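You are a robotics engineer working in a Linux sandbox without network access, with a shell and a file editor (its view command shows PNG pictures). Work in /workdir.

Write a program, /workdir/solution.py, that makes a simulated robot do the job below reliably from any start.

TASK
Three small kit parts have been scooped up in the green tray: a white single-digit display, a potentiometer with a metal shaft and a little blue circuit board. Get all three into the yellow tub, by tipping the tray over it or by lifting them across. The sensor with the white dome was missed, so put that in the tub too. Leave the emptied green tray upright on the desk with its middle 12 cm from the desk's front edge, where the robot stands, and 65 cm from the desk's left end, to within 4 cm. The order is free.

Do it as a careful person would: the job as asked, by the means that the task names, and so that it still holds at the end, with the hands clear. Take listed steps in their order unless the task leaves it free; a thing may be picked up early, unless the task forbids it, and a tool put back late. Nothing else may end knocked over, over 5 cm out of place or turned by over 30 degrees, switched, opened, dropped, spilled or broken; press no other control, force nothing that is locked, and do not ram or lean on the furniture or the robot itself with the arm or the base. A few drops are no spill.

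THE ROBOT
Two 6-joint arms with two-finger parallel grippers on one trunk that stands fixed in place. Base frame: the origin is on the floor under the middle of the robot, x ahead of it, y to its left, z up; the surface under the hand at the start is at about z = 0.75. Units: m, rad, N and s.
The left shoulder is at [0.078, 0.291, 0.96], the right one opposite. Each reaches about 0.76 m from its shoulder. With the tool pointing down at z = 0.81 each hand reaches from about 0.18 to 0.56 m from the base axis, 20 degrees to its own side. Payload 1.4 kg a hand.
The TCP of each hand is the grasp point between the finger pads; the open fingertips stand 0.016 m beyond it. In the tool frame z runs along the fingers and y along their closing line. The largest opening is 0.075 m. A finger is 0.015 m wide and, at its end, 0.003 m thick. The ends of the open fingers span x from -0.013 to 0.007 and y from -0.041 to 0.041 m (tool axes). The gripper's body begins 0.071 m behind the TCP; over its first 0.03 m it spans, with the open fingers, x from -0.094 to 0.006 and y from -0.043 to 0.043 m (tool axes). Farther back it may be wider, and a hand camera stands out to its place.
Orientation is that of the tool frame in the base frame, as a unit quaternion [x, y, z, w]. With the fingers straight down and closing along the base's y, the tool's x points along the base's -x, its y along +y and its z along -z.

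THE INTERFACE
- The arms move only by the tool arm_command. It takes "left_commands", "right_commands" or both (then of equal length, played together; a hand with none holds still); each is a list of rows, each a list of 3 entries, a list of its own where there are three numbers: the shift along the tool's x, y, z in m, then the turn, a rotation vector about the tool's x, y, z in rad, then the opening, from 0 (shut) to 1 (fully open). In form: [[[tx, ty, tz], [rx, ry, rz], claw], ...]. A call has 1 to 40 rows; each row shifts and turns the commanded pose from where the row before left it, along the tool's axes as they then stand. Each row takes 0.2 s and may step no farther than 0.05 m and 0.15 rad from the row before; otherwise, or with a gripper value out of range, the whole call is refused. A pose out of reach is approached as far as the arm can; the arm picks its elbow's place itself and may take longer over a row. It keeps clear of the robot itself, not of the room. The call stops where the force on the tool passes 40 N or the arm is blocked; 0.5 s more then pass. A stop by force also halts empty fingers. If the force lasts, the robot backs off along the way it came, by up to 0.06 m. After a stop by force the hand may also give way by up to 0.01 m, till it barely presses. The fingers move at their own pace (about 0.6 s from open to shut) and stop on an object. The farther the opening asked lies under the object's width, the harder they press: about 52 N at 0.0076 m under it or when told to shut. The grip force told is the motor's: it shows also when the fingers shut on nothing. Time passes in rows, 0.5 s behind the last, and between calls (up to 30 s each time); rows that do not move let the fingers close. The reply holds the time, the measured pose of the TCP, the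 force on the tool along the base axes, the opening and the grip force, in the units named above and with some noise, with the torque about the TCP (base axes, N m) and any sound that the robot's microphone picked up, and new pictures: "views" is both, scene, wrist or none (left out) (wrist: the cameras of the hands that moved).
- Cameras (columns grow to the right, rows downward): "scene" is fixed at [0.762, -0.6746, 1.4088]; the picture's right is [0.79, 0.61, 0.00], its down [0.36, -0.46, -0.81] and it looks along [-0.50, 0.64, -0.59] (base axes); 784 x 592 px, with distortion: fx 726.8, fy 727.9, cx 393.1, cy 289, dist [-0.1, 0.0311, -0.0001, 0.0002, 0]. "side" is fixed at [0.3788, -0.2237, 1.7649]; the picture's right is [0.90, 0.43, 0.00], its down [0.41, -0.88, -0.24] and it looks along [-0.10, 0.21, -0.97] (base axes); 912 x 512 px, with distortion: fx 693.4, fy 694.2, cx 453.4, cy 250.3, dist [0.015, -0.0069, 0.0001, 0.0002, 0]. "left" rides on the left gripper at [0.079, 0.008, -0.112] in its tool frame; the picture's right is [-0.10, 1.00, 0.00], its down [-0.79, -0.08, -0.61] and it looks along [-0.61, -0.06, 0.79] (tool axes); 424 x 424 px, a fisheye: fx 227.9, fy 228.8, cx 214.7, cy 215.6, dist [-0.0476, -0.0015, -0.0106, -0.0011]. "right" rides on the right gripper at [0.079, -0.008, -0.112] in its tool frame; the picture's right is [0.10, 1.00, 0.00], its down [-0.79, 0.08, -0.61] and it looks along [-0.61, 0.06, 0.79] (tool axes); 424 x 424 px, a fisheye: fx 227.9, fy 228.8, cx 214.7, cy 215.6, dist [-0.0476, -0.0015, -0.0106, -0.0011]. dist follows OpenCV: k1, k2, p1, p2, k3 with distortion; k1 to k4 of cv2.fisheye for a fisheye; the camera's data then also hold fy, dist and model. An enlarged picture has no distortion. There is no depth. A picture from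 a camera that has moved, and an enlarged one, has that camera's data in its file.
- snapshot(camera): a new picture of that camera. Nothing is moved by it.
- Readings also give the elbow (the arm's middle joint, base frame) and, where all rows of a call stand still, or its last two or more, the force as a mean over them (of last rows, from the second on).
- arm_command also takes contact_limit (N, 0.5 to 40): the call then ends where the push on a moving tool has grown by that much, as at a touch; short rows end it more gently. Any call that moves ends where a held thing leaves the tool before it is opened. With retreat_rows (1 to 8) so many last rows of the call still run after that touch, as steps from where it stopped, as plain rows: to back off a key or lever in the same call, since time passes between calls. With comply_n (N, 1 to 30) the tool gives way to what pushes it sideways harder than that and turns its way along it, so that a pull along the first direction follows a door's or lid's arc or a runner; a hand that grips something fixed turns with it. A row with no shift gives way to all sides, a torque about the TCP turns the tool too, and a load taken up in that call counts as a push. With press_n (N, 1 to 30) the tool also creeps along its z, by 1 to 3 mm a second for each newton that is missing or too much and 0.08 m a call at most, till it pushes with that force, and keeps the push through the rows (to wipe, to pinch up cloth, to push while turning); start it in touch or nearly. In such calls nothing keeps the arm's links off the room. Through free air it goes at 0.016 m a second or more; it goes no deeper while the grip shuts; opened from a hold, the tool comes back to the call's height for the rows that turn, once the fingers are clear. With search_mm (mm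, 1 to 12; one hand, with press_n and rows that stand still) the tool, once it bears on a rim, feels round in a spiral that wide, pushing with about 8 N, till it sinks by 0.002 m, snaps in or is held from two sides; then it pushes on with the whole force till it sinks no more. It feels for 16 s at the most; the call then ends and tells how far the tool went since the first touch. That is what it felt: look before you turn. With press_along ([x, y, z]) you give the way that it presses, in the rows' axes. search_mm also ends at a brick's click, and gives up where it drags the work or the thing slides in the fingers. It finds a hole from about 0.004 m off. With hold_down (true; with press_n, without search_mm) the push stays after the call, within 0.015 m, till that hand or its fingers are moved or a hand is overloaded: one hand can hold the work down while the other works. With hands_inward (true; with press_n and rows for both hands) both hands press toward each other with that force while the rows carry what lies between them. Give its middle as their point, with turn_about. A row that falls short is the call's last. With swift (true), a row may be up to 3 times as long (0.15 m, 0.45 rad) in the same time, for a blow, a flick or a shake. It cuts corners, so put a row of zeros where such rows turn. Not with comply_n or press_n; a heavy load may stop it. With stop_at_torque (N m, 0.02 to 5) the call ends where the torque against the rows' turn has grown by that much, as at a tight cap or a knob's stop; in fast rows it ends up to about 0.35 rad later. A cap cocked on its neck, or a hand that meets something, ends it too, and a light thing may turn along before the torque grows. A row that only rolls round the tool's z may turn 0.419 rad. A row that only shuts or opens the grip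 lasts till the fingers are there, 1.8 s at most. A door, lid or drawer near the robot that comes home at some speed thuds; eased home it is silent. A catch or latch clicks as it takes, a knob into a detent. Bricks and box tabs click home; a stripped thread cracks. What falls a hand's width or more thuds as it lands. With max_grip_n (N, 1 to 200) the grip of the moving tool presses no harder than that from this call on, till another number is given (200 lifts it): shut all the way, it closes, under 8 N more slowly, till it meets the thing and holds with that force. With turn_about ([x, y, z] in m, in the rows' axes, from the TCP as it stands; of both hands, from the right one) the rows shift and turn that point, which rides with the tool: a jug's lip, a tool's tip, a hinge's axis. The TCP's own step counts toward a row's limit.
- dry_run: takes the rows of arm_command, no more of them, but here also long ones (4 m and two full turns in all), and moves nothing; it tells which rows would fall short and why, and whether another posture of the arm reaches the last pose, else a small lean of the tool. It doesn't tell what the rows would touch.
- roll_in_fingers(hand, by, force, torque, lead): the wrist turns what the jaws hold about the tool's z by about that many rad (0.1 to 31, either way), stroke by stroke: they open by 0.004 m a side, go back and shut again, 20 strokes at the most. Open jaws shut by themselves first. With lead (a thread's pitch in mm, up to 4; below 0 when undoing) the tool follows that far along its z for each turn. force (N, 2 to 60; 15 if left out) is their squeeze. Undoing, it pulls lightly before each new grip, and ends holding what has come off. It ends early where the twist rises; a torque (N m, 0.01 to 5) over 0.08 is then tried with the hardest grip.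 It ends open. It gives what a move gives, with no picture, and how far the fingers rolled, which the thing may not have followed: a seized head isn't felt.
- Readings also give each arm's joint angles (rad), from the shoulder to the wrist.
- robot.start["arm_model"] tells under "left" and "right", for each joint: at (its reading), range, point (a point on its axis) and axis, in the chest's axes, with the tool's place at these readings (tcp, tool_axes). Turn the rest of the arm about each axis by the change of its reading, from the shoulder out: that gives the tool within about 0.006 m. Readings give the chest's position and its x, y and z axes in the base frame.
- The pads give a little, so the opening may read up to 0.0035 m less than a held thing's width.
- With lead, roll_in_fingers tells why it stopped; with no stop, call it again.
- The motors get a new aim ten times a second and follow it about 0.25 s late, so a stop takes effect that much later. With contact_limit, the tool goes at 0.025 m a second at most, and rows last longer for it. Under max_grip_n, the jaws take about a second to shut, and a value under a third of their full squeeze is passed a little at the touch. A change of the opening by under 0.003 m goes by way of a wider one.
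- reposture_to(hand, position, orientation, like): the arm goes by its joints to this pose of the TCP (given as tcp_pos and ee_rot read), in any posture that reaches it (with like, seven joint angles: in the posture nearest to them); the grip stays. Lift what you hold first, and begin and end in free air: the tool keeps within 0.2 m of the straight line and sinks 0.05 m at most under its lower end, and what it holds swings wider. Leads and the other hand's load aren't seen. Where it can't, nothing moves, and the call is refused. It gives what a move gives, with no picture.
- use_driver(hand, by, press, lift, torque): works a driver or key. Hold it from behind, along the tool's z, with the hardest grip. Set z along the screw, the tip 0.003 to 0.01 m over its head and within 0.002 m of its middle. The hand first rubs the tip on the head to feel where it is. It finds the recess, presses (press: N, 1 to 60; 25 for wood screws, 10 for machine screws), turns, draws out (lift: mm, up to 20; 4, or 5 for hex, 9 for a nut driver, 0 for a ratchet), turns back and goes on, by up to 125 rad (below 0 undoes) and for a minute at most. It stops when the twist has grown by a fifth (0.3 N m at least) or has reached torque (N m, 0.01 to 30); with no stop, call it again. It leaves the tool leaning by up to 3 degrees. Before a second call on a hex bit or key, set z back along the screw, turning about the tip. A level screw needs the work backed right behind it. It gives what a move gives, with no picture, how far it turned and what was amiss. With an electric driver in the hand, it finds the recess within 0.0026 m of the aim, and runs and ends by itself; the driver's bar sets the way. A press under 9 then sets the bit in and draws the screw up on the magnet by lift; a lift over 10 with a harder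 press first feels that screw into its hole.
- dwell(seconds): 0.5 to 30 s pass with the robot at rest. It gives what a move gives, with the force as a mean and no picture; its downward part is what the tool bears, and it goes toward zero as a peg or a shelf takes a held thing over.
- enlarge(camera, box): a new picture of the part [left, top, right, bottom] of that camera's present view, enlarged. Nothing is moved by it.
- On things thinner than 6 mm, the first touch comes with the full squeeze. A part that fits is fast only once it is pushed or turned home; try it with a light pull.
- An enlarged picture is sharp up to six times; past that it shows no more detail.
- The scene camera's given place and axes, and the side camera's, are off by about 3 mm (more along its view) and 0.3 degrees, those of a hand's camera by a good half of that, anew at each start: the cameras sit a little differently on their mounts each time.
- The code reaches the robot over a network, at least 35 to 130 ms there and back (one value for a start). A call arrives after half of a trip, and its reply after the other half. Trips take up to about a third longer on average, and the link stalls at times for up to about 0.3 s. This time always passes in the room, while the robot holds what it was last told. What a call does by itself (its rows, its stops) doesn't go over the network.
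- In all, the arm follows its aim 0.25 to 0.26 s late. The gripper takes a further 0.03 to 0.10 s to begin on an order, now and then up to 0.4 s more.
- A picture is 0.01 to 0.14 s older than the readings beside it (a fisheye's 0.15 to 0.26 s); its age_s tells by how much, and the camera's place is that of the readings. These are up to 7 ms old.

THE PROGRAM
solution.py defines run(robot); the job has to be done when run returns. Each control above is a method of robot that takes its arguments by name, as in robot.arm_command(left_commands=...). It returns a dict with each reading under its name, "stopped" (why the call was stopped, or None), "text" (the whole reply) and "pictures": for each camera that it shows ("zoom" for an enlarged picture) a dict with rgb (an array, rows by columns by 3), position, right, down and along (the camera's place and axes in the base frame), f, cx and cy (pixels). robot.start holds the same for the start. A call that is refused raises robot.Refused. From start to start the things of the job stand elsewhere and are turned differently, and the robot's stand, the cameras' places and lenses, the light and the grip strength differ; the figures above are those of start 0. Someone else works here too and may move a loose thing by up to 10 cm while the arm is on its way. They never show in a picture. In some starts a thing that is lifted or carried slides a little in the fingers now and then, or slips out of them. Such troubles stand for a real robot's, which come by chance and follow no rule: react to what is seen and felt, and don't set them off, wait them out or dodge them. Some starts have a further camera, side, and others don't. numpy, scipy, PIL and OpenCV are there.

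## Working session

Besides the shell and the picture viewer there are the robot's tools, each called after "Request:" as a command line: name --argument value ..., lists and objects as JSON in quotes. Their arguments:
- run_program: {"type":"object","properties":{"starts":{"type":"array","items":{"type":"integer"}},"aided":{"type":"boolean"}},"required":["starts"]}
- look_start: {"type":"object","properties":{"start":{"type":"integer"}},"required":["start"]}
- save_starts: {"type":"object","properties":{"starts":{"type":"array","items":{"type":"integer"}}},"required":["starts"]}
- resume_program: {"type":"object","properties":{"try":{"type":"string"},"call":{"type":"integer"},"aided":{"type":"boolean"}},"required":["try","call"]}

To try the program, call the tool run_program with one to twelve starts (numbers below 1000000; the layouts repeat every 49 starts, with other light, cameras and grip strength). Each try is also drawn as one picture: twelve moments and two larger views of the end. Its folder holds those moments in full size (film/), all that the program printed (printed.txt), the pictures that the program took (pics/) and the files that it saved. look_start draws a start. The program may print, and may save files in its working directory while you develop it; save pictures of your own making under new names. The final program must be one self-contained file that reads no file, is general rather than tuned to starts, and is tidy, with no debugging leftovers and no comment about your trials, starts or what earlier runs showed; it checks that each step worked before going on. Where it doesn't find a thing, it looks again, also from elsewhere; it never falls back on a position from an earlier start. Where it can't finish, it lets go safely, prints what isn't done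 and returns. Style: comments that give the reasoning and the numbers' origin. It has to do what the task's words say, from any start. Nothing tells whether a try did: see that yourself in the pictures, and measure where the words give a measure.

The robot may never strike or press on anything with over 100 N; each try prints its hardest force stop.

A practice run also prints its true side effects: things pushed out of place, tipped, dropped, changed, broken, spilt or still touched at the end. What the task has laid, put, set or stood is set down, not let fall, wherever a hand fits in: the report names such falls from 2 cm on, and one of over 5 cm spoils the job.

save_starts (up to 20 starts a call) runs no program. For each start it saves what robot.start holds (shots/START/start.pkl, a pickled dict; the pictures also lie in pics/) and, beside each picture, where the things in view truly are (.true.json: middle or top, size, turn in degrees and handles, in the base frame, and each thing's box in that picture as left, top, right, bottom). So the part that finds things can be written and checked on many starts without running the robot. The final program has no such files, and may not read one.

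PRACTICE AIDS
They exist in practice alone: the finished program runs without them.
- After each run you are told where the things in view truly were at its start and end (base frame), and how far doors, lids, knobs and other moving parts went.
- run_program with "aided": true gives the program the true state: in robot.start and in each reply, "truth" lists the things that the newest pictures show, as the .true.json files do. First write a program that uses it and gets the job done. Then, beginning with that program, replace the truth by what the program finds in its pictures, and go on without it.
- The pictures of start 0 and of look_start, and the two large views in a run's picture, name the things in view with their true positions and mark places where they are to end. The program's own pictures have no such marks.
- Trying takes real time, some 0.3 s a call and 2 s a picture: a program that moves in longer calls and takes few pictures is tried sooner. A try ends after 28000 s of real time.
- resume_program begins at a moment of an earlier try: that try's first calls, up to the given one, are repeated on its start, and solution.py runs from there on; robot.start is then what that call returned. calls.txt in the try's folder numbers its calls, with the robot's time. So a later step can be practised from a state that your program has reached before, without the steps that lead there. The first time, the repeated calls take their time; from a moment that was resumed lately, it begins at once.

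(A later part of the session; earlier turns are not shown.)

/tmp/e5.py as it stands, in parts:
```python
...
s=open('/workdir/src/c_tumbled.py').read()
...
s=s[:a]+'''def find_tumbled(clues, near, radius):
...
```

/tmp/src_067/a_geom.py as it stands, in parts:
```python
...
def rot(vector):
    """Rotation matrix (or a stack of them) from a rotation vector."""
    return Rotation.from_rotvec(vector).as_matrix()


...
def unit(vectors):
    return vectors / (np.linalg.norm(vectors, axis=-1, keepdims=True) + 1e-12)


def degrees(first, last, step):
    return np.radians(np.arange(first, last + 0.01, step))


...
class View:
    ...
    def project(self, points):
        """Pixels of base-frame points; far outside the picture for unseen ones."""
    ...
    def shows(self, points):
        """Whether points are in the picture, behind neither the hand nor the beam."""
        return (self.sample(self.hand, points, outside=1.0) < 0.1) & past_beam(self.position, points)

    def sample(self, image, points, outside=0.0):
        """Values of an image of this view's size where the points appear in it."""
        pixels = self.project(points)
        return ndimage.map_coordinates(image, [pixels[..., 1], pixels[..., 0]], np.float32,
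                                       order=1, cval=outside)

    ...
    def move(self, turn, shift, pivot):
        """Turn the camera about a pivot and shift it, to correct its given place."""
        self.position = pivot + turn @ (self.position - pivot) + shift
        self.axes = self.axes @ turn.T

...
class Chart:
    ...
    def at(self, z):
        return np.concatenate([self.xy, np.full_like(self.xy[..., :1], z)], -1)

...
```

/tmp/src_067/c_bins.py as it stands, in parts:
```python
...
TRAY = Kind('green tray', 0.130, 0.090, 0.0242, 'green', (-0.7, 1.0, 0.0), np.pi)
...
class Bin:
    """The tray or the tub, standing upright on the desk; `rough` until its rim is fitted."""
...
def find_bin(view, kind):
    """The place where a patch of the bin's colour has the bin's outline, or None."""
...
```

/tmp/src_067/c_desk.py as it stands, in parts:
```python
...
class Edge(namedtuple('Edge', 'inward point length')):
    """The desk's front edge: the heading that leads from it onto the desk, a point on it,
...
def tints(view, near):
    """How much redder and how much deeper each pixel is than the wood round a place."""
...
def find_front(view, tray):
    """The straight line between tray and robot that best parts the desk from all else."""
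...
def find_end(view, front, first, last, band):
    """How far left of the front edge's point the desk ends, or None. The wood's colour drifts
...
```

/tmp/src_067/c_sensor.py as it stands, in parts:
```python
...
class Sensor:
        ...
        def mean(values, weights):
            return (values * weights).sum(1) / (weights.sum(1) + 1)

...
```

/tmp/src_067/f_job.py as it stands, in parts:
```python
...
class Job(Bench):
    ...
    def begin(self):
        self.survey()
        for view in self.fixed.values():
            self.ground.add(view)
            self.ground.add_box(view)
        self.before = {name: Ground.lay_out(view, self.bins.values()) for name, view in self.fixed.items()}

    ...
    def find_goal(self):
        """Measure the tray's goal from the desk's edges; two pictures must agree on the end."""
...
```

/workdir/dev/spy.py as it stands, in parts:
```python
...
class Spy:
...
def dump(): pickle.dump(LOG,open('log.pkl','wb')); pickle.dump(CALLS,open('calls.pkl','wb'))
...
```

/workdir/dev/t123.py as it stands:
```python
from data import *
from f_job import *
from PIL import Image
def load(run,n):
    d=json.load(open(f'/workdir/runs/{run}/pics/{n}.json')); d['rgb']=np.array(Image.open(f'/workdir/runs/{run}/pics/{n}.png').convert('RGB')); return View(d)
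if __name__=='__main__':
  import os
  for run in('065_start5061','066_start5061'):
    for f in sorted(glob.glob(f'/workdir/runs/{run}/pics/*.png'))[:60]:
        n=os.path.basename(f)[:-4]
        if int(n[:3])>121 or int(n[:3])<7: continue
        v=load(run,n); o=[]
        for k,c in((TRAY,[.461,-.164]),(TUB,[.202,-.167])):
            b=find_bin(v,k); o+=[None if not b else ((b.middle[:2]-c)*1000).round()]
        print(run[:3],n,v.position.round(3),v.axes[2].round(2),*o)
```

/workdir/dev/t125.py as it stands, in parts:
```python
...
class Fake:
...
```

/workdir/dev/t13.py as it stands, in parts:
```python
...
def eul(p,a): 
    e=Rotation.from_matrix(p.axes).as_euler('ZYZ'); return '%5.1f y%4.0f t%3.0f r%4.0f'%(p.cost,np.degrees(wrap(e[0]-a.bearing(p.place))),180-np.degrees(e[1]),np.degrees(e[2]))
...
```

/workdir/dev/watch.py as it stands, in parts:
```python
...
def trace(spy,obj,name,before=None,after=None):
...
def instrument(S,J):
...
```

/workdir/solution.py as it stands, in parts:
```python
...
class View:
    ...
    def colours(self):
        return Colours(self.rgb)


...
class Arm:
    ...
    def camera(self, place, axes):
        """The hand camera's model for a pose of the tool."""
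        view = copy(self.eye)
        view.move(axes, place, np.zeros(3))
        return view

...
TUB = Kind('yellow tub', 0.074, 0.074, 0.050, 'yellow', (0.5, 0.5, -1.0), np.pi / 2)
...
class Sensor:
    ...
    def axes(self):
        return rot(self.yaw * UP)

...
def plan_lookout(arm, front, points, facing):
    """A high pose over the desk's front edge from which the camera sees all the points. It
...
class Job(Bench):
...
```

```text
truly, at the end (base frame, m): motion sensor middle [0.326, -0.082, 0.763], turned -49.0 degrees; spent cell tub top [0.345, -0.07, 0.752], turned -136.0 degrees; motor driver board middle [0.349, -0.079, 0.763], turned 29.0 degrees; single-digit display middle [0.337, -0.054, 0.758], turned -133.0 degrees; potentiometer middle [0.375, -0.068, 0.762], turned -104.0 degrees; parts tray middle [0.289, 0.114, 0.762], turned 0.0 degrees; desk middle [0.65, -0.2, 0.375], turned -90.0 degrees; fan rig switch middle [0.499, -0.67, 0.779], slid to 0.0 (shut 0.0, open 0.008); remote five key middle [0.519, -0.34, 0.759], slid to -0.0 (shut 0.0, open 0.0); sleeved remote control middle [0.519, -0.344, 0.756], turned -168.0 degrees; pliers middle [0.492, 0.66, 0.758], turned -98.0 degrees; fresh alkaline cell middle [0.557, -0.49, 0.761], turned -90.0 degrees; remote zero key middle [0.515, -0.321, 0.759], slid to -0.0 (shut 0.0, open 0.0); fresh alkaline cell middle [0.574, -0.49, 0.761], turned -90.0 degrees; fresh alkaline cell middle [0.591, -0.49, 0.761], turned -90.0 degrees; fan rig middle [0.52, -0.71, 0.783], turned -90.0 degrees
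truly, parts that move: potentiometer shaft turns from 0 (shut) to 300 (open) degrees: 0 at the start, 0 to 0 on the way, 0 at the end; remote five key slides from 0 (shut) to 0 (open) mm: -0 at the start, -0 to -0 on the way, -0 at the end; remote zero key slides from 0 (shut) to 0 (open) mm: -0 at the start, -0 to -0 on the way, -0 at the end; kit box lid turns from 0 (shut) to 186 (open) degrees: 186 at the start, 186 to 186 on the way, 186 at the end; fan rig switch slides from 0 (shut) to 8 (open) mm: 0 at the start, 0 to 0 on the way, 0 at the end; left kit box clip turns from 0 (shut) to 80 (open) degrees: 80 at the start, 80 to 80 on the way, 80 at the end; remote right key slides from 0 (shut) to 0 (open) mm: -0 at the start, -0 to -0 on the way, -0 at the end; remote three key slides from 0 (shut) to 0 (open) mm: -0 at the start, -0 to -0 on the way, -0 at the end
Done.

start 6056: the program ran to its end; ended at 353 s after 218 calls; force stops 0; side effects: none; picture: runs/068_start6056/film.png
truly, at the start (base frame, m): motion sensor middle [0.645, -0.231, 0.764], turned -79.0 degrees; spent cell tub top [0.387, 0.004, 0.752], turned 53.0 degrees; motor driver board middle [0.662, 0.045, 0.76], turned -135.0 degrees; single-digit display middle [0.617, 0.086, 0.759], turned -135.0 degrees; potentiometer middle [0.644, 0.07, 0.762], turned -135.0 degrees; parts tray middle [0.638, 0.083, 0.763], turned -45.0 degrees; desk middle [0.601, -0.318, 0.375], turned -135.0 degrees; fresh alkaline cell middle [0.331, -0.458, 0.761], turned -135.0 degrees; fresh alkaline cell middle [0.343, -0.47, 0.761], turned -135.0 degrees; fresh alkaline cell middle [0.355, -0.482, 0.761], turned -135.0 degrees; fresh alkaline cell middle [0.367, -0.494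, 0.761], turned -135.0 degrees; tray of fresh cells middle [0.361, -0.488, 0.76], turned -135.0 degrees; fan rig switch middle [0.162, -0.544, 0.779], slid to 0.0 (shut 0.0, open 0.008); fresh alkaline cell middle [0.379, -0.506, 0.761], turned -135.0 degrees; fan rig shaft middle [0.151, -0.61, 0.821], turned to 0.0 degrees (shut 0.0, open 360.0); fresh alkaline cell middle [0.391, -0.518, 0.761], turned -135.0 degrees
truly, at the end (base frame, m): motion sensor middle [0.398, 0.011, 0.767], turned -38.0 degrees; spent cell tub top [0.386, 0.004, 0.752], turned 53.0 degrees; motor driver board middle [0.398, -0.005, 0.758], turned -118.0 degrees; single-digit display middle [0.371, 0.024, 0.758], turned -130.0 degrees; potentiometer middle [0.362, 0.013, 0.764], turned -109.0 degrees; parts tray middle [0.566, 0.158, 0.762], turned -45.0 degrees; desk middle [0.601, -0.318, 0.375], turned -135.0 degrees; fan rig shaft middle [0.151, -0.61, 0.821], turned to 0.0 degrees (shut 0.0, open 360.0); fan rig switch middle [0.162, -0.544, 0.779], slid to 0.0 (shut 0.0, open 0.008); fresh alkaline cell middle [0.331, -0.458, 0.761], turned -135.0 degrees; fresh alkaline cell middle [0.343, -0.47, 0.761], turned -135.0 degrees; fan rig middle [0.148, -0.587, 0.783], turned -135.0 degrees; fresh alkaline cell middle [0.355, -0.482, 0.761], turned -135.0 degrees; fresh alkaline cell middle [0.367, -0.494, 0.761], turned -135.0 degrees; tray of fresh cells middle [0.361, -0.488, 0.76], turned -135.0 degrees; speed knob middle [0.098, -0.602, 0.782], turned to 0.0 degrees (shut 0.0, open 270.0)
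truly, parts that move: fan rig switch slides from 0 (shut) to 8 (open) mm: 0 at the start, 0 to 0 on the way, 0 at the end; fan rig shaft turns from 0 (shut) to 360 (open) degrees: 0 at the start, 0 to 0 on the way, 0 at the end; potentiometer shaft turns from 0 (shut) to 300 (open) degrees: 0 at the start, 0 to 0 on the way, 0 at the end; speed knob turns from 0 (shut) to 270 (open) degrees: 0 at the start, 0 to 0 on the way, 0 at the end; kit box lid turns from 0 (shut) to 186 (open) degrees: 186 at the start, 186 to 186 on the way, 186 at the end; contact spring slides from 0 (shut) to 8 (open) mm: -0 at the start, -0 to -0 on the way, -0 at the end
Done.
```

```bash
cd /workdir/dev; cat > t134.py <<'E'
from t123 import *
import os
ims=[]
for run,tray,desk in(('068_start6064',[.392,.11],.65),('068_start6049',[.443,.21],.70)):
    b=Bin(TRAY,tray,0); fs=[os.path.basename(f)[:-4] for f in sorted(glob.glob(f'/workdir/runs/{run}/pics/*.png'))]
    print(run,[n for n in fs if int(n[:3])<75])
    for n in [n for n in fs if n[4:] in('side','scene')][6:8]:
        v=load(run,n); f=find_front(v,b); print(n,v.position,np.degrees(f.inward).round(1),f.point,round(f.length,2),'true x',desk-.49)
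        im=v.rgb.copy()
        for p in v.project(f.at(0,np.arange(-.6,.6,.02))): cv2.circle(im,tuple(np.int32(p).tolist()),1,(255,255,0),-1)
        for p in v.project(np.c_[np.full(60,desk-.49),np.linspace(-.6,.7,60),np.full(60,.75)]): cv2.circle(im,tuple(np.int32(p).tolist()),1,(0,255,255),-1)
        ims.append(cv2.resize(im,(800,520)))
Image.fromarray(np.vstack([np.hstack(ims[:2]),np.hstack(ims[2:])])).save('/tmp/m.png')
E
python t134.py
```

```text
068_start6064 ['000_left', '000_right', '000_scene', '000_side', '004_side', '005_scene', '006_zoom', '007_zoom', '008_side', '009_scene', '010_zoom', '011_zoom', '014_zoom', '018_zoom', '020_left', '024_zoom', '026_left', '029_side', '030_scene', '031_zoom', '032_zoom', '036_left', '038_left', '042_zoom', '046_left', '048_left', '052_zoom', '056_left', '058_left', '062_zoom', '066_left', '068_left', '072_zoom']
029_side [ 0.1137 -0.2288  1.7305] -75.0 [0.3868 0.1293 0.75  ] 0.0 true x 0.16000000000000003
030_scene [ 0.6585 -0.6196  1.5247] -0.5 [0.159 0.112 0.75 ] 0.57 true x 0.16000000000000003
068_start6049 ['000_left', '000_right', '000_scene', '000_side', '005_side', '006_scene', '007_zoom', '008_zoom', '009_side', '010_scene', '011_zoom', '012_zoom', '016_zoom', '020_zoom', '022_left', '026_zoom', '028_left', '031_side', '032_scene', '033_zoom', '034_zoom', '038_left', '040_left', '042_zoom', '046_left', '048_left', '050_zoom', '053_side', '054_scene', '055_zoom', '056_zoom', '060_zoom', '064_zoom']
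031_side [0.4778 0.0674 1.7456] 0.0 [0.213 0.21  0.75 ] 0.89 true x 0.20999999999999996
032_scene [ 0.8531 -0.356   1.5401] 0.0 [0.222 0.21  0.75 ] 1.06 true x 0.20999999999999996
```

View /tmp/m.png

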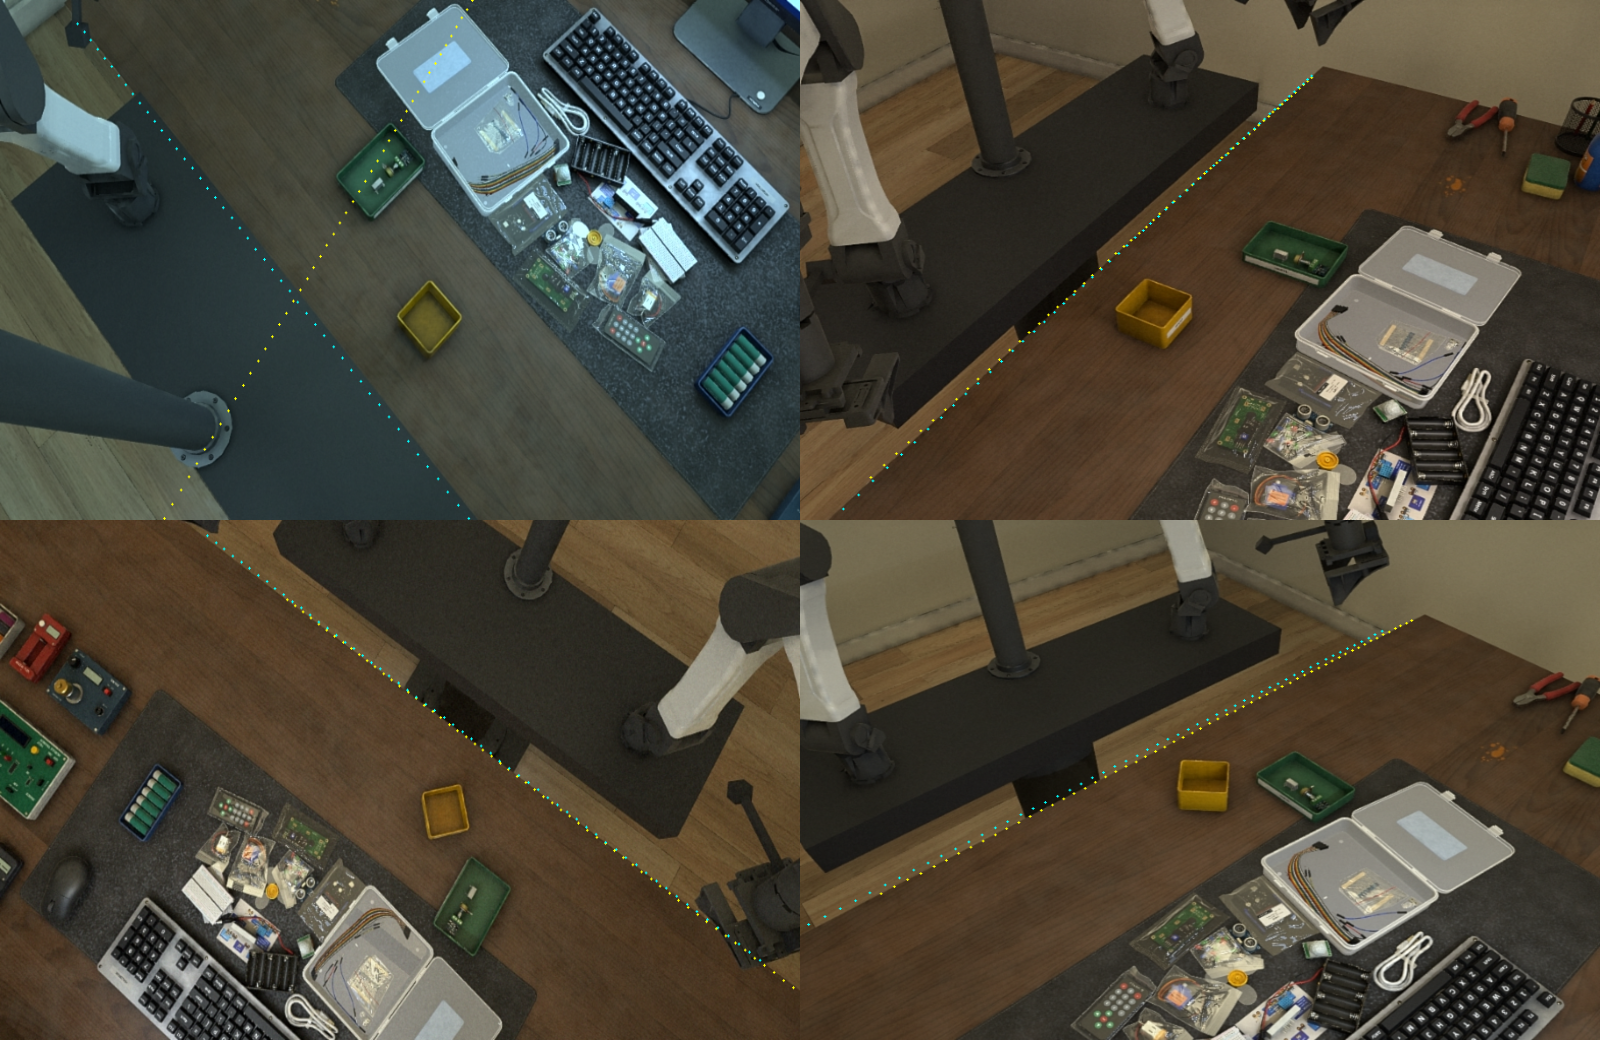

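```bash
cd /workdir/dev; cat > t135.py <<'E'
from t125 import *
import f_job,c_desk
run='068_start6064'; F=Fake(run,37); F.start=dict(F.start); 
front=Edge(np.radians(-.5),np.array([.159,.112,.75]),.57); tray=Bin(TRAY,[.392,.11],0); ims=[]
def view(n):
    v=load(run,n); s=find_bin(v,TRAY); turn=np.cross(*unit(np.array([s.middle,tray.middle])-v.position)); v.move(rot(turn),np.zeros(3),v.position); return v
for n in('038_left','048_left','058_left','068_left'):
    v=view(n); left=np.arange(.15,1.2,.003); pts=front.at(np.arange(.02,.19,.005),left[:,None]); r,d=tints(v,front.at(.15,.05)); c=v.colours
    seen=v.shows(pts); hid=v.sample(np.float32(ndimage.binary_dilation(c.green|c.yellow,iterations=4)),pts)
    print(n,find_end(v,front,.15,1.2,.018),'wood share',c.wood.mean().round(2))
    for k in(40,150,165,175,180,185,190,195,200,215,240): print('  %.3f'%left[k],*['%6.2f'%np.median(v.sample(im,pts[k])) for im in(c.red,c.blue,c.shade,r/.02,d/.05)],'hid %.1f'%hid[k].mean(),'seen %.1f'%seen[k].mean()) if n in('038_left','048_left') else 0
    im=v.rgb.copy(); im2=im.copy(); im2[c.yellow]=(255,255,0); im2[c.green]=(0,255,0); ims.append(np.vstack([im,im2]))
Image.fromarray(np.hstack(ims)).save('/tmp/m.png')
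E
python t135.py
```

```text
038_left None wood share 0.33
  0.270   0.00   0.00   0.00   0.00   0.00 hid 0.0 seen 0.3
  0.600   0.00   0.00   0.00   0.00   0.00 hid 0.0 seen 0.0
  0.645   0.00   0.00   0.00   0.00   0.00 hid 0.0 seen 0.0
  0.675   0.00   0.00   0.00   0.00   0.00 hid 0.0 seen 0.0
  0.690   0.00   0.00   0.00   0.00   0.00 hid 0.0 seen 0.0
  0.705   0.00   0.00   0.00   0.00   0.00 hid 0.0 seen 0.0
  0.720   0.00   0.00   0.00   0.00   0.00 hid 0.0 seen 0.0
  0.735   0.00   0.00   0.00   0.00   0.00 hid 0.0 seen 0.0
  0.750   0.00   0.00   0.00   0.00   0.00 hid 0.0 seen 0.0
  0.795   0.00   0.00   0.00   0.00   0.00 hid 0.0 seen 0.0
  0.870   0.00   0.00   0.00   0.00   0.00 hid 0.0 seen 0.0
048_left None wood share 0.34
  0.270   0.00   0.00   0.00   0.00   0.00 hid 0.0 seen 0.3
  0.600   0.00   0.00   0.00   0.00   0.00 hid 0.0 seen 0.0
  0.645   0.00   0.00   0.00   0.00   0.00 hid 0.0 seen 0.0
  0.675   0.00   0.00   0.00   0.00   0.00 hid 0.0 seen 0.0
  0.690   0.00   0.00   0.00   0.00   0.00 hid 0.0 seen 0.0
  0.705   0.00   0.00   0.00   0.00   0.00 hid 0.0 seen 0.0
  0.720   0.00   0.00   0.00   0.00   0.00 hid 0.0 seen 0.0
  0.735   0.00   0.00   0.00   0.00   0.00 hid 0.0 seen 0.0
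  0.750   0.00   0.00   0.00   0.00   0.00 hid 0.0 seen 0.0
  0.795   0.00   0.00   0.00   0.00   0.00 hid 0.0 seen 0.0
  0.870   0.00   0.00   0.00   0.00   0.00 hid 0.0 seen 0.0
058_left None wood share 0.34
068_left None wood share 0.34
```

View /tmp/m.png

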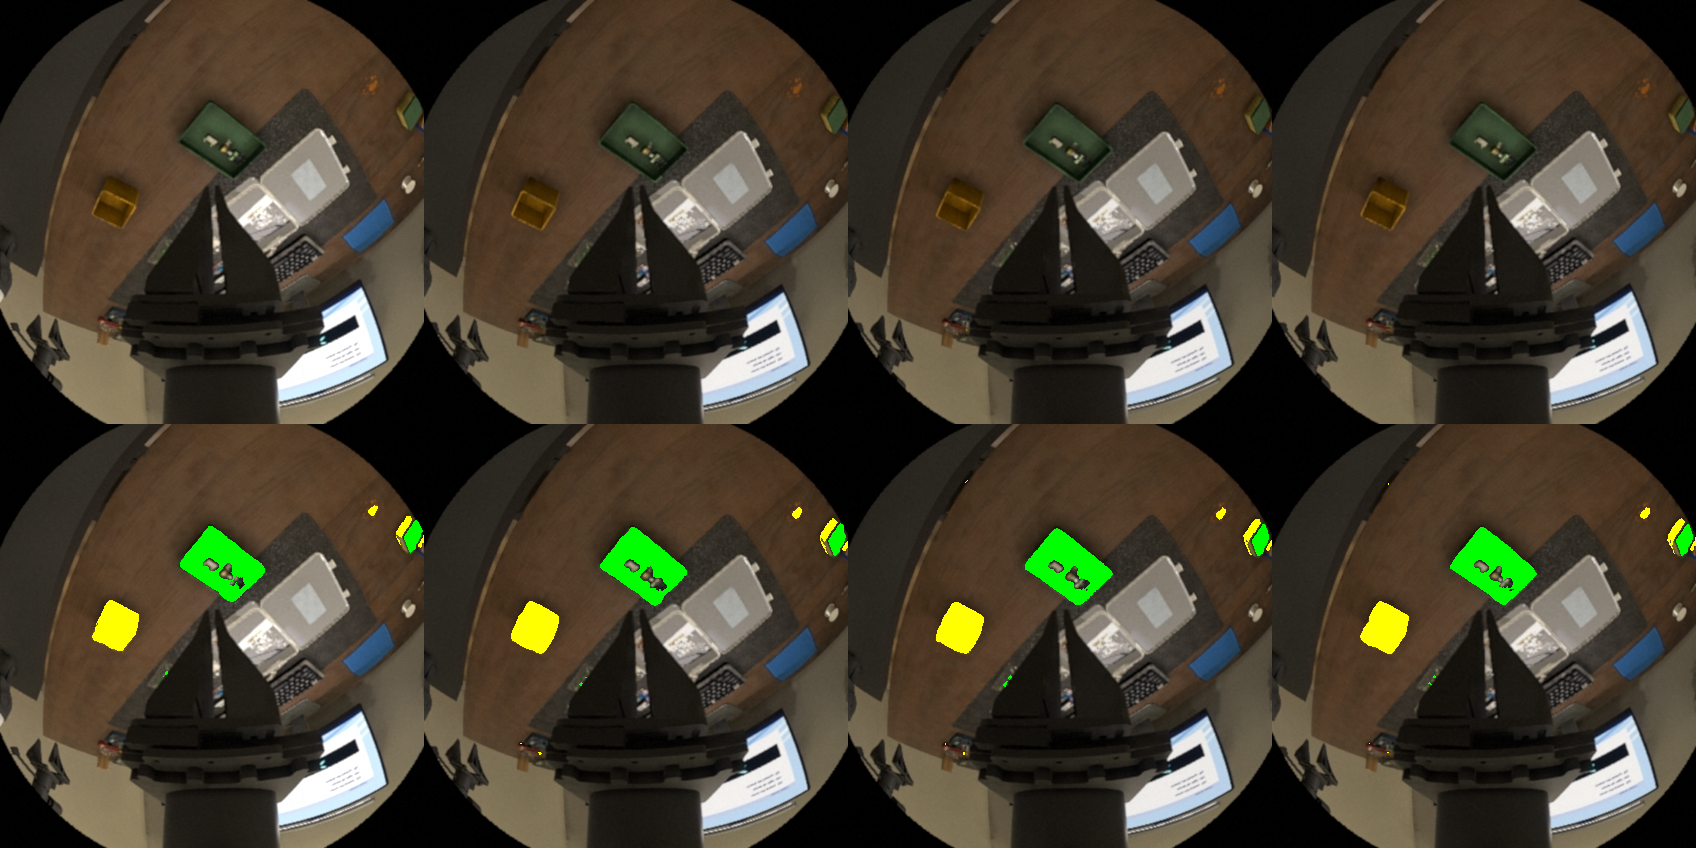

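```bash
cd /workdir/dev; cat > t136.py <<'E'
from t125 import *
import os
run='068_start6064'
for f in sorted(glob.glob(f'/workdir/runs/{run}/pics/*_s*.png'))[2:16]:
    n=os.path.basename(f)[:-4]; v=load(run,n); o=[]
    for d in([.392,.11],[.394,.113],[.390,.107]):
        e=find_front(v,Bin(TRAY,d,0)); o+=[np.degrees(e.inward).round(1),round(e.length,2)]
    b=find_bin(v,TRAY); t=find_bin(v,TUB); print(n,'wood',v.colours.wood.sum(),'green',v.colours.green.mean().round(2),o,b and b.middle,t and t.middle)
F=Fake(run,37); J=Job(F); arm=J.arms[0]
for n in('036_left','046_left','056_left','066_left'):
    v=load(run,n); print(n,v.position,v.axes[2],v.axes[0])
for fr in(Edge(np.radians(-.5),np.array([.159,.112,.75]),.57),Edge(np.radians(-75),np.array([.3868,.1293,.75]),0)):
  for ex in(.7,.55,.85):
    p=plan_lookout(arm,fr,np.vstack([[.392,.11,.774],fr.at(.08,ex)]),0); c=arm.camera(p.place,p.axes); print(c.position,c.axes[2],p.cost)
E
python t136.py; sed -n '/^class Colours/,/^class Outline/p' ../solution.py
```

```text
004_side wood 0 green 0.01 [np.float64(-75.0), np.float64(0.0), np.float64(-75.0), np.float64(0.0), np.float64(-75.0), np.float64(0.0)] [0.393  0.1175 0.7742] None
005_scene wood 169656 green 0.01 [np.float64(-0.5), np.float64(0.56), np.float64(-0.5), np.float64(0.57), np.float64(-0.5), np.float64(0.55)] [0.3915 0.116  0.7742] [ 0.291 -0.106  0.8  ]
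008_side wood 0 green 0.01 [np.float64(-75.0), np.float64(0.0), np.float64(-75.0), np.float64(0.0), np.float64(-75.0), np.float64(0.0)] [0.393  0.1175 0.7742] None
009_scene wood 169791 green 0.01 [np.float64(-0.5), np.float64(0.56), np.float64(-0.5), np.float64(0.56), np.float64(-0.5), np.float64(0.54)] [0.3915 0.116  0.7742] [ 0.291 -0.106  0.8  ]
029_side wood 0 green 0.01 [np.float64(-75.0), np.float64(0.0), np.float64(-75.0), np.float64(0.0), np.float64(-75.0), np.float64(0.0)] [0.393  0.1175 0.7742] None
030_scene wood 169783 green 0.01 [np.float64(-0.5), np.float64(0.57), np.float64(-0.5), np.float64(0.57), np.float64(-0.5), np.float64(0.55)] [0.3915 0.116  0.7742] [ 0.291 -0.106  0.8  ]
085_side wood 0 green 0.01 [np.float64(-75.0), np.float64(0.0), np.float64(-75.0), np.float64(0.0), np.float64(-75.0), np.float64(0.0)] [0.393  0.1175 0.7742] None
086_scene wood 169889 green 0.01 [np.float64(-0.5), np.float64(0.56), np.float64(-0.5), np.float64(0.56), np.float64(-0.5), np.float64(0.55)] [0.3915 0.116  0.7742] [ 0.291 -0.106  0.8  ]
138_side wood 0 green 0.01 [np.float64(-75.0), np.float64(0.0), np.float64(-75.0), np.float64(0.0), np.float64(-75.0), np.float64(0.0)] [0.393  0.1175 0.7742] None
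139_scene wood 169822 green 0.01 [np.float64(-0.5), np.float64(0.56), np.float64(-0.5), np.float64(0.56), np.float64(-0.5), np.float64(0.55)] [0.3915 0.116  0.7742] [ 0.291 -0.106  0.8  ]
189_side wood 0 green 0.01 [np.float64(-75.0), np.float64(0.0), np.float64(-75.0), np.float64(0.0), np.float64(-75.0), np.float64(0.0)] [0.393  0.1175 0.7742] None
190_scene wood 169821 green 0.01 [np.float64(-0.5), np.float64(0.56), np.float64(-0.5), np.float64(0.56), np.float64(-0.5), np.float64(0.55)] [0.3915 0.116  0.7742] [ 0.291 -0.106  0.8  ]
238_side wood 0 green 0.01 [np.float64(-75.0), np.float64(0.0), np.float64(-75.0), np.float64(0.0), np.float64(-75.0), np.float64(0.0)] [0.393  0.1175 0.7742] None
239_scene wood 169859 green 0.01 [np.float64(-0.5), np.float64(0.56), np.float64(-0.5), np.float64(0.57), np.float64(0.0), np.float64(0.55)] [0.3915 0.116  0.7742] [ 0.291 -0.106  0.8  ]
036_left [0.2705 0.2144 1.1355] [ 0.3531 -0.4927 -0.7953] [0.8189 0.5739 0.008 ]
046_left [0.2766 0.213  1.131 ] [ 0.3563 -0.4826 -0.8001] [0.81   0.5864 0.007 ]
056_left [0.2739 0.214  1.1326] [ 0.3535 -0.4802 -0.8028] [0.8105 0.5856 0.0067]
066_left [0.2725 0.2125 1.133 ] [ 0.3555 -0.4793 -0.8024] [0.8098 0.5866 0.0084]
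[0.1405 0.4391 1.1289] [ 0.8313  0.1532 -0.5342] -4.487129433214777
[0.137  0.3468 1.1289] [ 0.8313  0.1532 -0.5342] -8.03833279696166
[0.1419 0.5083 1.1289] [ 0.8313  0.1532 -0.5342] -0.16141461730612328
[0.3158 0.3624 1.1289] [ 0.7004 -0.4734 -0.5342] 7.166316539601793
[0.2807 0.3326 1.1289] [ 0.554  -0.6385 -0.5342] 4.637890508510857
[0.3158 0.3624 1.1289] [ 0.7004 -0.4734 -0.5342] 9.89225914319444
class Colours:
    """A picture's colours as logarithmic ratios, which shade leaves almost alone."""

    def __init__(self, rgb):
        # The small offset keeps the grain of black pixels from counting as colour.
        self.rgb = cv2.GaussianBlur(rgb, (0, 0), 0.8).astype(np.float32) + 2
        red, green, blue = np.moveaxis(self.rgb, -1, 0)
        self.light = self.rgb.max(-1)
        self.shade = np.log(self.rgb.mean(-1) + 6)
        self.red, self.blue = np.log(red / green), np.log(blue / green)
        # (red, blue) is near (-0.3, -0.4) on the tray, (0.4, -1 or less) on the tub,
        # (0.3, -0.4) on wood and (0, -0.1) on white things, each give or take 0.13.
        # The limits lie between these.
        lit = self.light > 14
        self.green = lit & (self.red < -0.12) & (self.blue < -0.18)
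        self.yellow = lit & (self.red > 0.15) & (self.blue < -0.72)
        self.wood = lit & (self.red > 0.17) & (self.blue < -0.2) & ~self.yellow
        self.grey = (abs(self.red) < 0.17) & (abs(self.blue + 0.09) < 0.2)


class Outline:
```

```bash
cd /workdir; cat >> dev/watch.py <<'E'

def look_test(robot):
    S=Spy(robot,True); J=Job(S); instrument(S,J)
    def pl(r,arm,front,points,facing): print('plan',r.cost,r.place,eul(r,arm),front,points,arm.eye.position,arm.eye.axes,arm.error)
    trace(S,f_job,'plan_lookout',after=pl)
    def stop(r,*a): print('end',r); raise Enough
    trace(S,f_job,'find_end',after=stop)
    try: J.begin(); J.find_goal()
    except Enough: pass
    except Exception: print(traceback.format_exc()[-300:])
    dump()
E
cat > solution.py <<'E'
import sys; sys.path.insert(0,'/workdir/dev'); import watch
def run(robot): watch.look_test(robot)
E
```

```text
(no output)
```

Request:
run_program --starts '[6064]' --aided true

```text
start 6064: the program ran to its end; ended at 48 s after 33 calls; force stops 0; side effects: none; picture: runs/069_start6064/film.png
truly, at the start (base frame, m): motion sensor middle [0.619, -0.107, 0.764], turned -34.0 degrees; spent cell tub top [0.294, -0.111, 0.752], turned 91.0 degrees; motor driver board middle [0.437, 0.1, 0.76], turned -90.0 degrees; single-digit display middle [0.375, 0.097, 0.759], turned -90.0 degrees; potentiometer middle [0.406, 0.105, 0.762], turned -90.0 degrees; parts tray middle [0.392, 0.11, 0.763], turned 0.0 degrees; desk middle [0.65, -0.2, 0.375], turned -90.0 degrees; potentiometer shaft middle [0.418, 0.1, 0.762], turned to 0.0 degrees (shut 0.0, open 300.0); remote right key middle [0.515, -0.37, 0.759], slid to -0.0 (shut 0.0, open 0.0); remote three key middle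 [0.511, -0.352, 0.759], slid to -0.0 (shut 0.0, open 0.0); remote six key middle [0.509, -0.342, 0.759], slid to -0.0 (shut 0.0, open 0.0); remote nine key middle [0.506, -0.332, 0.759], slid to -0.0 (shut 0.0, open 0.0); remote hash key middle [0.504, -0.323, 0.759], slid to -0.0 (shut 0.0, open 0.0); remote up key middle [0.528, -0.378, 0.759], slid to -0.0 (shut 0.0, open 0.0); remote ok key middle [0.526, -0.368, 0.759], slid to -0.0 (shut 0.0, open 0.0); remote down key middle [0.523, -0.359, 0.759], slid to -0.0 (shut 0.0, open 0.0)
truly, at the end (base frame, m): motion sensor middle [0.619, -0.107, 0.764], turned -34.0 degrees; spent cell tub top [0.294, -0.111, 0.752], turned 91.0 degrees; motor driver board middle [0.437, 0.1, 0.76], turned -90.0 degrees; single-digit display middle [0.375, 0.097, 0.759], turned -90.0 degrees; potentiometer middle [0.406, 0.105, 0.762], turned -90.0 degrees; parts tray middle [0.392, 0.11, 0.763], turned 0.0 degrees; desk middle [0.65, -0.2, 0.375], turned -90.0 degrees; potentiometer shaft middle [0.418, 0.1, 0.762], turned to 0.0 degrees (shut 0.0, open 300.0); spent cell tub middle [0.294, -0.111, 0.775], turned 91.0 degrees; remote right key middle [0.515, -0.37, 0.759], slid to -0.0 (shut 0.0, open 0.0); kit box lid middle [0.592, 0.164, 0.772], turned to 186.0 degrees (shut 0.0, open 186.0); remote three key middle [0.511, -0.352, 0.759], slid to -0.0 (shut 0.0, open 0.0); remote six key middle [0.509, -0.342, 0.759], slid to -0.0 (shut 0.0, open 0.0); remote nine key middle [0.506, -0.332, 0.759], slid to -0.0 (shut 0.0, open 0.0); remote up key middle [0.528, -0.378, 0.759], slid to -0.0 (shut 0.0, open 0.0); remote ok key middle [0.526, -0.368, 0.759], slid to -0.0 (shut 0.0, open 0.0)
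truly, parts that move: potentiometer shaft turns from 0 (shut) to 300 (open) degrees: 0 at the start, 0 to 0 on the way, 0 at the end; remote right key slides from 0 (shut) to 0 (open) mm: -0 at the start, -0 to -0 on the way, -0 at the end; remote three key slides from 0 (shut) to 0 (open) mm: -0 at the start, -0 to -0 on the way, -0 at the end; remote six key slides from 0 (shut) to 0 (open) mm: -0 at the start, -0 to -0 on the way, -0 at the end; remote nine key slides from 0 (shut) to 0 (open) mm: -0 at the start, -0 to -0 on the way, -0 at the end; remote hash key slides from 0 (shut) to 0 (open) mm: -0 at the start, -0 to -0 on the way, -0 at the end; remote up key slides from 0 (shut) to 0 (open) mm: -0 at the start, -0 to -0 on the way, -0 at the end; remote ok key slides from 0 (shut) to 0 (open) mm: -0 at the start, -0 to -0 on the way, -0 at the end
plan 17.32371894321254 [0.2334 0.1999 1.05  ]  17.3 y 164 t 20 r-180 Edge(inward=np.float64(-0.008726646259971648), point=array([0.1574, 0.1137, 0.75  ]), length=np.float64(0.565796771800518)) [[0.3934 0.1117 0.7742]
 [0.2435 0.813  0.75  ]] [ 0.078   0.0089 -0.1108] [[-0.0977  0.9952  0.002 ]
 [-0.7886 -0.0762 -0.6102]
 [-0.6071 -0.0612  0.7923]] [ 0.0191 -0.0082 -0.0049 -0.0879  0.0624  0.0815 -0.0228  0.0019 -0.0046]
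end None
```

```bash
cd /workdir; cp /tmp/final_067.py solution.py; cat runs/069_start6064/notes.txt | cut -c1-200
```

```text
  6.8 #6 survey [1.4 1.7] -0.2 [ 0.  -1.1] -0.5
  6.8 #6 == find_goal
  6.8 #10 survey [1.4 1.7] -0.2 [-0. -1.] -0.5
 13.6 #11   fingers 0.075 0.075
 14.7 #13   eye left True [-1.3  1.5  2. ]
 21.2 #16 inspect left green tray [4.2 1.8] -0.4 [ 0.7 -0.6 -0.1 -4.6  3.3  4.5] [-19.   0.  -5.]
 27.6 #21 inspect left yellow tub [2.5 0.5] -0.9 [ 1.1 -0.5 -0.3 -5.   3.6  4.7] [-23.   2.  -5.]
 35.5 #28 survey [1.4 1.7] -0.2 [ 0.  -1.2] -0.6
 35.5 #28   front -75.0 [0.3882 0.131  0.75  ] 0.0
 35.5 #28   front -0.5 [0.1574 0.1137 0.75  ] 0.57
 48.0 #33   end None
```

```bash
cd /workdir; cmp solution.py /tmp/final_067.py && echo same; grep -n "def plan_lookout" -A75 src/d_plan.py; grep -n "def add_box" -A40 src/*.py
```

```text
same
141:def plan_lookout(arm, front, points, facing):
142-    """A high pose over the desk's front edge from which the camera sees all the points. It
143-    looks across the edge, or about `facing` (rad) to the left of that."""
144-    bearing, span, height, turn, tilt = grid(degrees(-30, 80, 10), np.linspace(0.2, 0.55, 8),
145-                                             np.linspace(1.05, 1.2, 4), degrees(-45, 45, 15),
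146-                                             degrees(-20, 20, 10))
147-    axes = tool_axes(front.inward + facing + turn, tilt)
148-    places = arm.chain.base * [1, 1, 0] + span[:, None] * heading(bearing) + height[:, None] * UP
149-    sights = (points - places[:, None]) @ axes - arm.eye.position
150-    ahead, aside, down = np.moveaxis(sights * [-1, 1, 1], -1, 0)
151-    behind_fingers = (ahead > 0.45 * down) & (abs(aside) < 0.4 * down)
152-    near_border = np.maximum(np.arccos(unit(sights) @ arm.eye.axes[2]) - 0.8, 0)
153-    # High up and as far from the first point as from the second, a wrong place matters least.
154-    costs = (10 * abs(np.diff(np.log(dot(sights, sights)))[:, 0]) - 10 * height + abs(tilt) + abs(turn)
155-             + 10 * abs((places - front.point) @ heading(front.inward) - 0.15)
156-             + (5 * behind_fingers + 30 * near_border).sum(1))
157-    best = np.where(arm.spare(places, axes) > 0.2, costs, np.inf).argmin()
158-    # Shut, the fingers hide the least.
159-    return Plan(costs[best], places[best], axes[best], 0.004)
160-
161-
162-def best_plan(arm, obstacles, propose, axes, steps, load=None):
163-    """The cheapest plan that `propose` makes of a row of numbers. Each third of the grid
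164-    with these `axes` gives its best row, which is then improved by about the given steps."""
165-    def lack(plans, k=slice(None)):
166-        return 1000 * crowding(arm, obstacles, plans.place[k], plans.axes[k], plans.opening[k], load)
167-
168-    def score(rows):
169-        plans = propose(*rows.T)
170-        return -plans.cost - lack(plans)
171-
172-    starts = []
173-    for rows in np.array_split(np.stack(grid(*axes), -1), 3):
174-        plans = propose(*rows.T)
175-        index, cost = cheapest(plans.cost, np.isfinite(plans.cost), partial(lack, plans))
176-        if index is not None:
177-            starts.append((cost, rows[index]))
178-    best = NO_PLAN
179-    for cost, row in sorted(starts, key=lambda start: start[0]):
180-        # Climbing seldom takes more than two thirds off a cost.
181-        if cost < 3 * best.cost - 3:
182-            row, value = climb(score, row, np.diag(steps), rounds=8, count=200)
183-            if -value < best.cost:
184-                best = Plan(-value, *(field[0] for field in propose(*row[:, None])[1:]))
185-    return best
186-
187-
188-def plan_grasp(arm, obstacles, thing, shun=(), like=None):
189-    """A pinch across a small thing: if possible not along a closing line in `shun`, and
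190-    with the tool's axes much `like` the given ones."""
191-    middle = thing.core
192-    narrowest = np.ptp(thing.cloud @ heading(degrees(0, 178, 2)).T, axis=0).min()
193-
194-    def propose(yaw, tilt, roll, ahead, play, clear):
195-        # The play on either side and the tips' height cover the errors of sight and of aim.
196-        play, clear = np.clip(play, *thing.PLAY), np.clip(clear, 0.0, 0.002)
197-        axes = tool_axes(arm.bearing(middle) + yaw, tilt, roll)
198-        closing = axes[..., 1]
199-        low, high = (edge((thing.cloud - middle) @ closing.T, 0) for edge in (np.min, np.max))
200-        openings = np.minimum(high - low + 2 * play, arm.FULL_OPENING)
201-        forward = unit(np.cross(closing, UP))
202-        upward = np.cross(forward, closing)
203-        places = middle + closing * (low + high)[:, None] / 2 + forward * ahead[:, None] - axes @ PAD
204-        sunk = thing.floor + clear + tips_below(axes, openings) - places[:, 2]
205-        places += upward * (sunk / upward[:, 2])[:, None]
206-        own = closing @ thing.axes
207-        slope = np.degrees(abs(np.arctan2(own[:, 2], np.hypot(own[:, 0], own[:, 1]))))
208-        askew = np.degrees(abs(wrap(np.arctan2(own[:, 1], own[:, 0]), np.pi / 2)))
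209-        # Pads that do not reach some way past the thing's middle squeeze it away; under their
210-        # straight edge it is drawn nearer instead, so that edge needs 3 mm less.
211-        x, _, z = np.einsum('ni,nij->jn', middle - places, axes)
212-        cover = np.min([STATIONS[-1] - z, 0.009 - x, 0.75 * (x - np.interp(z, STATIONS, SLANTED_EDGE))], 0)
213-        # Pads hold best on flat sides and with a level closing line; the less they reach past
214-        # a thing, the less they can meet; at 15 degrees of lean their wedge stands upright.
215-        costs = (250 * (high - low - narrowest) + 0.12 * askew + 0.2 * slope
216-                 + 1e6 * np.maximum(0.0055 - cover, 0) ** 2 + 1000 * (thing.PLAY[1] - play + 0.002 - clear)
src/c_desk.py:112:    def add_box(self, view):
src/c_desk.py-113-        """The box stands where a wide patch is white both at its foot and at its rim."""
src/c_desk.py-114-        colours, grow = view.colours, WORKSPACE.grow
src/c_desk.py-115-        bright = colours.light > 1.45 * np.median(colours.light[colours.wood])
src/c_desk.py-116-        white = np.float32(ndimage.binary_fill_holes(colours.grey & bright))
src/c_desk.py-117-        box = np.all([view.sample(white, WORKSPACE.at(z)) > 0.5 for z in (DESK, self.BOX)], 0)
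src/c_desk.py-118-        patches, count = ndimage.label(grow(grow(box & ~self.bare, -0.03), 0.03))
src/c_desk.py-119-        for index in range(1, count + 1):
src/c_desk.py-120-            corners = cv2.boxPoints(cv2.minAreaRect(np.argwhere(patches.T == index)))
src/c_desk.py-121-            cv2.fillConvexPoly(self.box, np.int32(corners * 16), 1, shift=4)
src/c_desk.py-122-
src/c_desk.py-123-    def behind_box(self, eye):
src/c_desk.py-124-        """A place on the desk just beyond the box, as seen from `eye`, or None."""
src/c_desk.py-125-        cells = WORKSPACE.at(DESK)[(self.box > 0) & ~self.bare]
src/c_desk.py-126-        if not len(cells):
src/c_desk.py-127-            return None
src/c_desk.py-128-        middle = np.median(cells, 0)
src/c_desk.py-129-        return middle + 0.15 * unit((middle - eye) * [1, 1, 0])
src/c_desk.py-130-
src/c_desk.py-131-    @staticmethod
src/c_desk.py-132-    def lay_out(view, bins):
src/c_desk.py-133-        """A picture's colours as plans of the desk, and the cells that no bin hides."""
src/c_desk.py-134-        clear, colours = view.shows(WORKSPACE.at(DESK)), view.colours
src/c_desk.py-135-        for known in bins:
src/c_desk.py-136-            clear &= ~WORKSPACE.grow(known.silhouette(view, WORKSPACE, DESK + 0.008), 0.004)
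src/c_desk.py-137-        return np.array([view.sample(ndimage.gaussian_filter(image, 1.0), WORKSPACE.at(DESK + 0.008))
src/c_desk.py-138-                         for image in (colours.red, colours.blue, colours.shade)]), clear
src/c_desk.py-139-
src/c_desk.py-140-    def newcomers(self, view, bins, before=None):
src/c_desk.py-141-        """Places of small things that lie on what was bare wood, or that an earlier picture
src/c_desk.py-142-        from the same camera, laid out in `before`, did not show."""
src/c_desk.py-143-        points, grow = WORKSPACE.at(DESK + 0.008), WORKSPACE.grow
src/c_desk.py-144-        new, clear = self.lay_out(view, bins)
src/c_desk.py-145-
src/c_desk.py-146-        def patches(mask):
src/c_desk.py-147-            return grow(grow(grow(mask & clear, 0.003), -0.006), 0.003)
src/c_desk.py-148-
src/c_desk.py-149-        odd = patches(view.sample(np.float32(view.colours.wood), points) < 0.5)
src/c_desk.py-150-        # Seen from aslant, high things reach out over bare wood, but never apart from their feet.
src/c_desk.py-151-        odd &= ~ndimage.binary_propagation(odd & ~self.bare, mask=odd)
src/c_desk.py-152-        if before:
```

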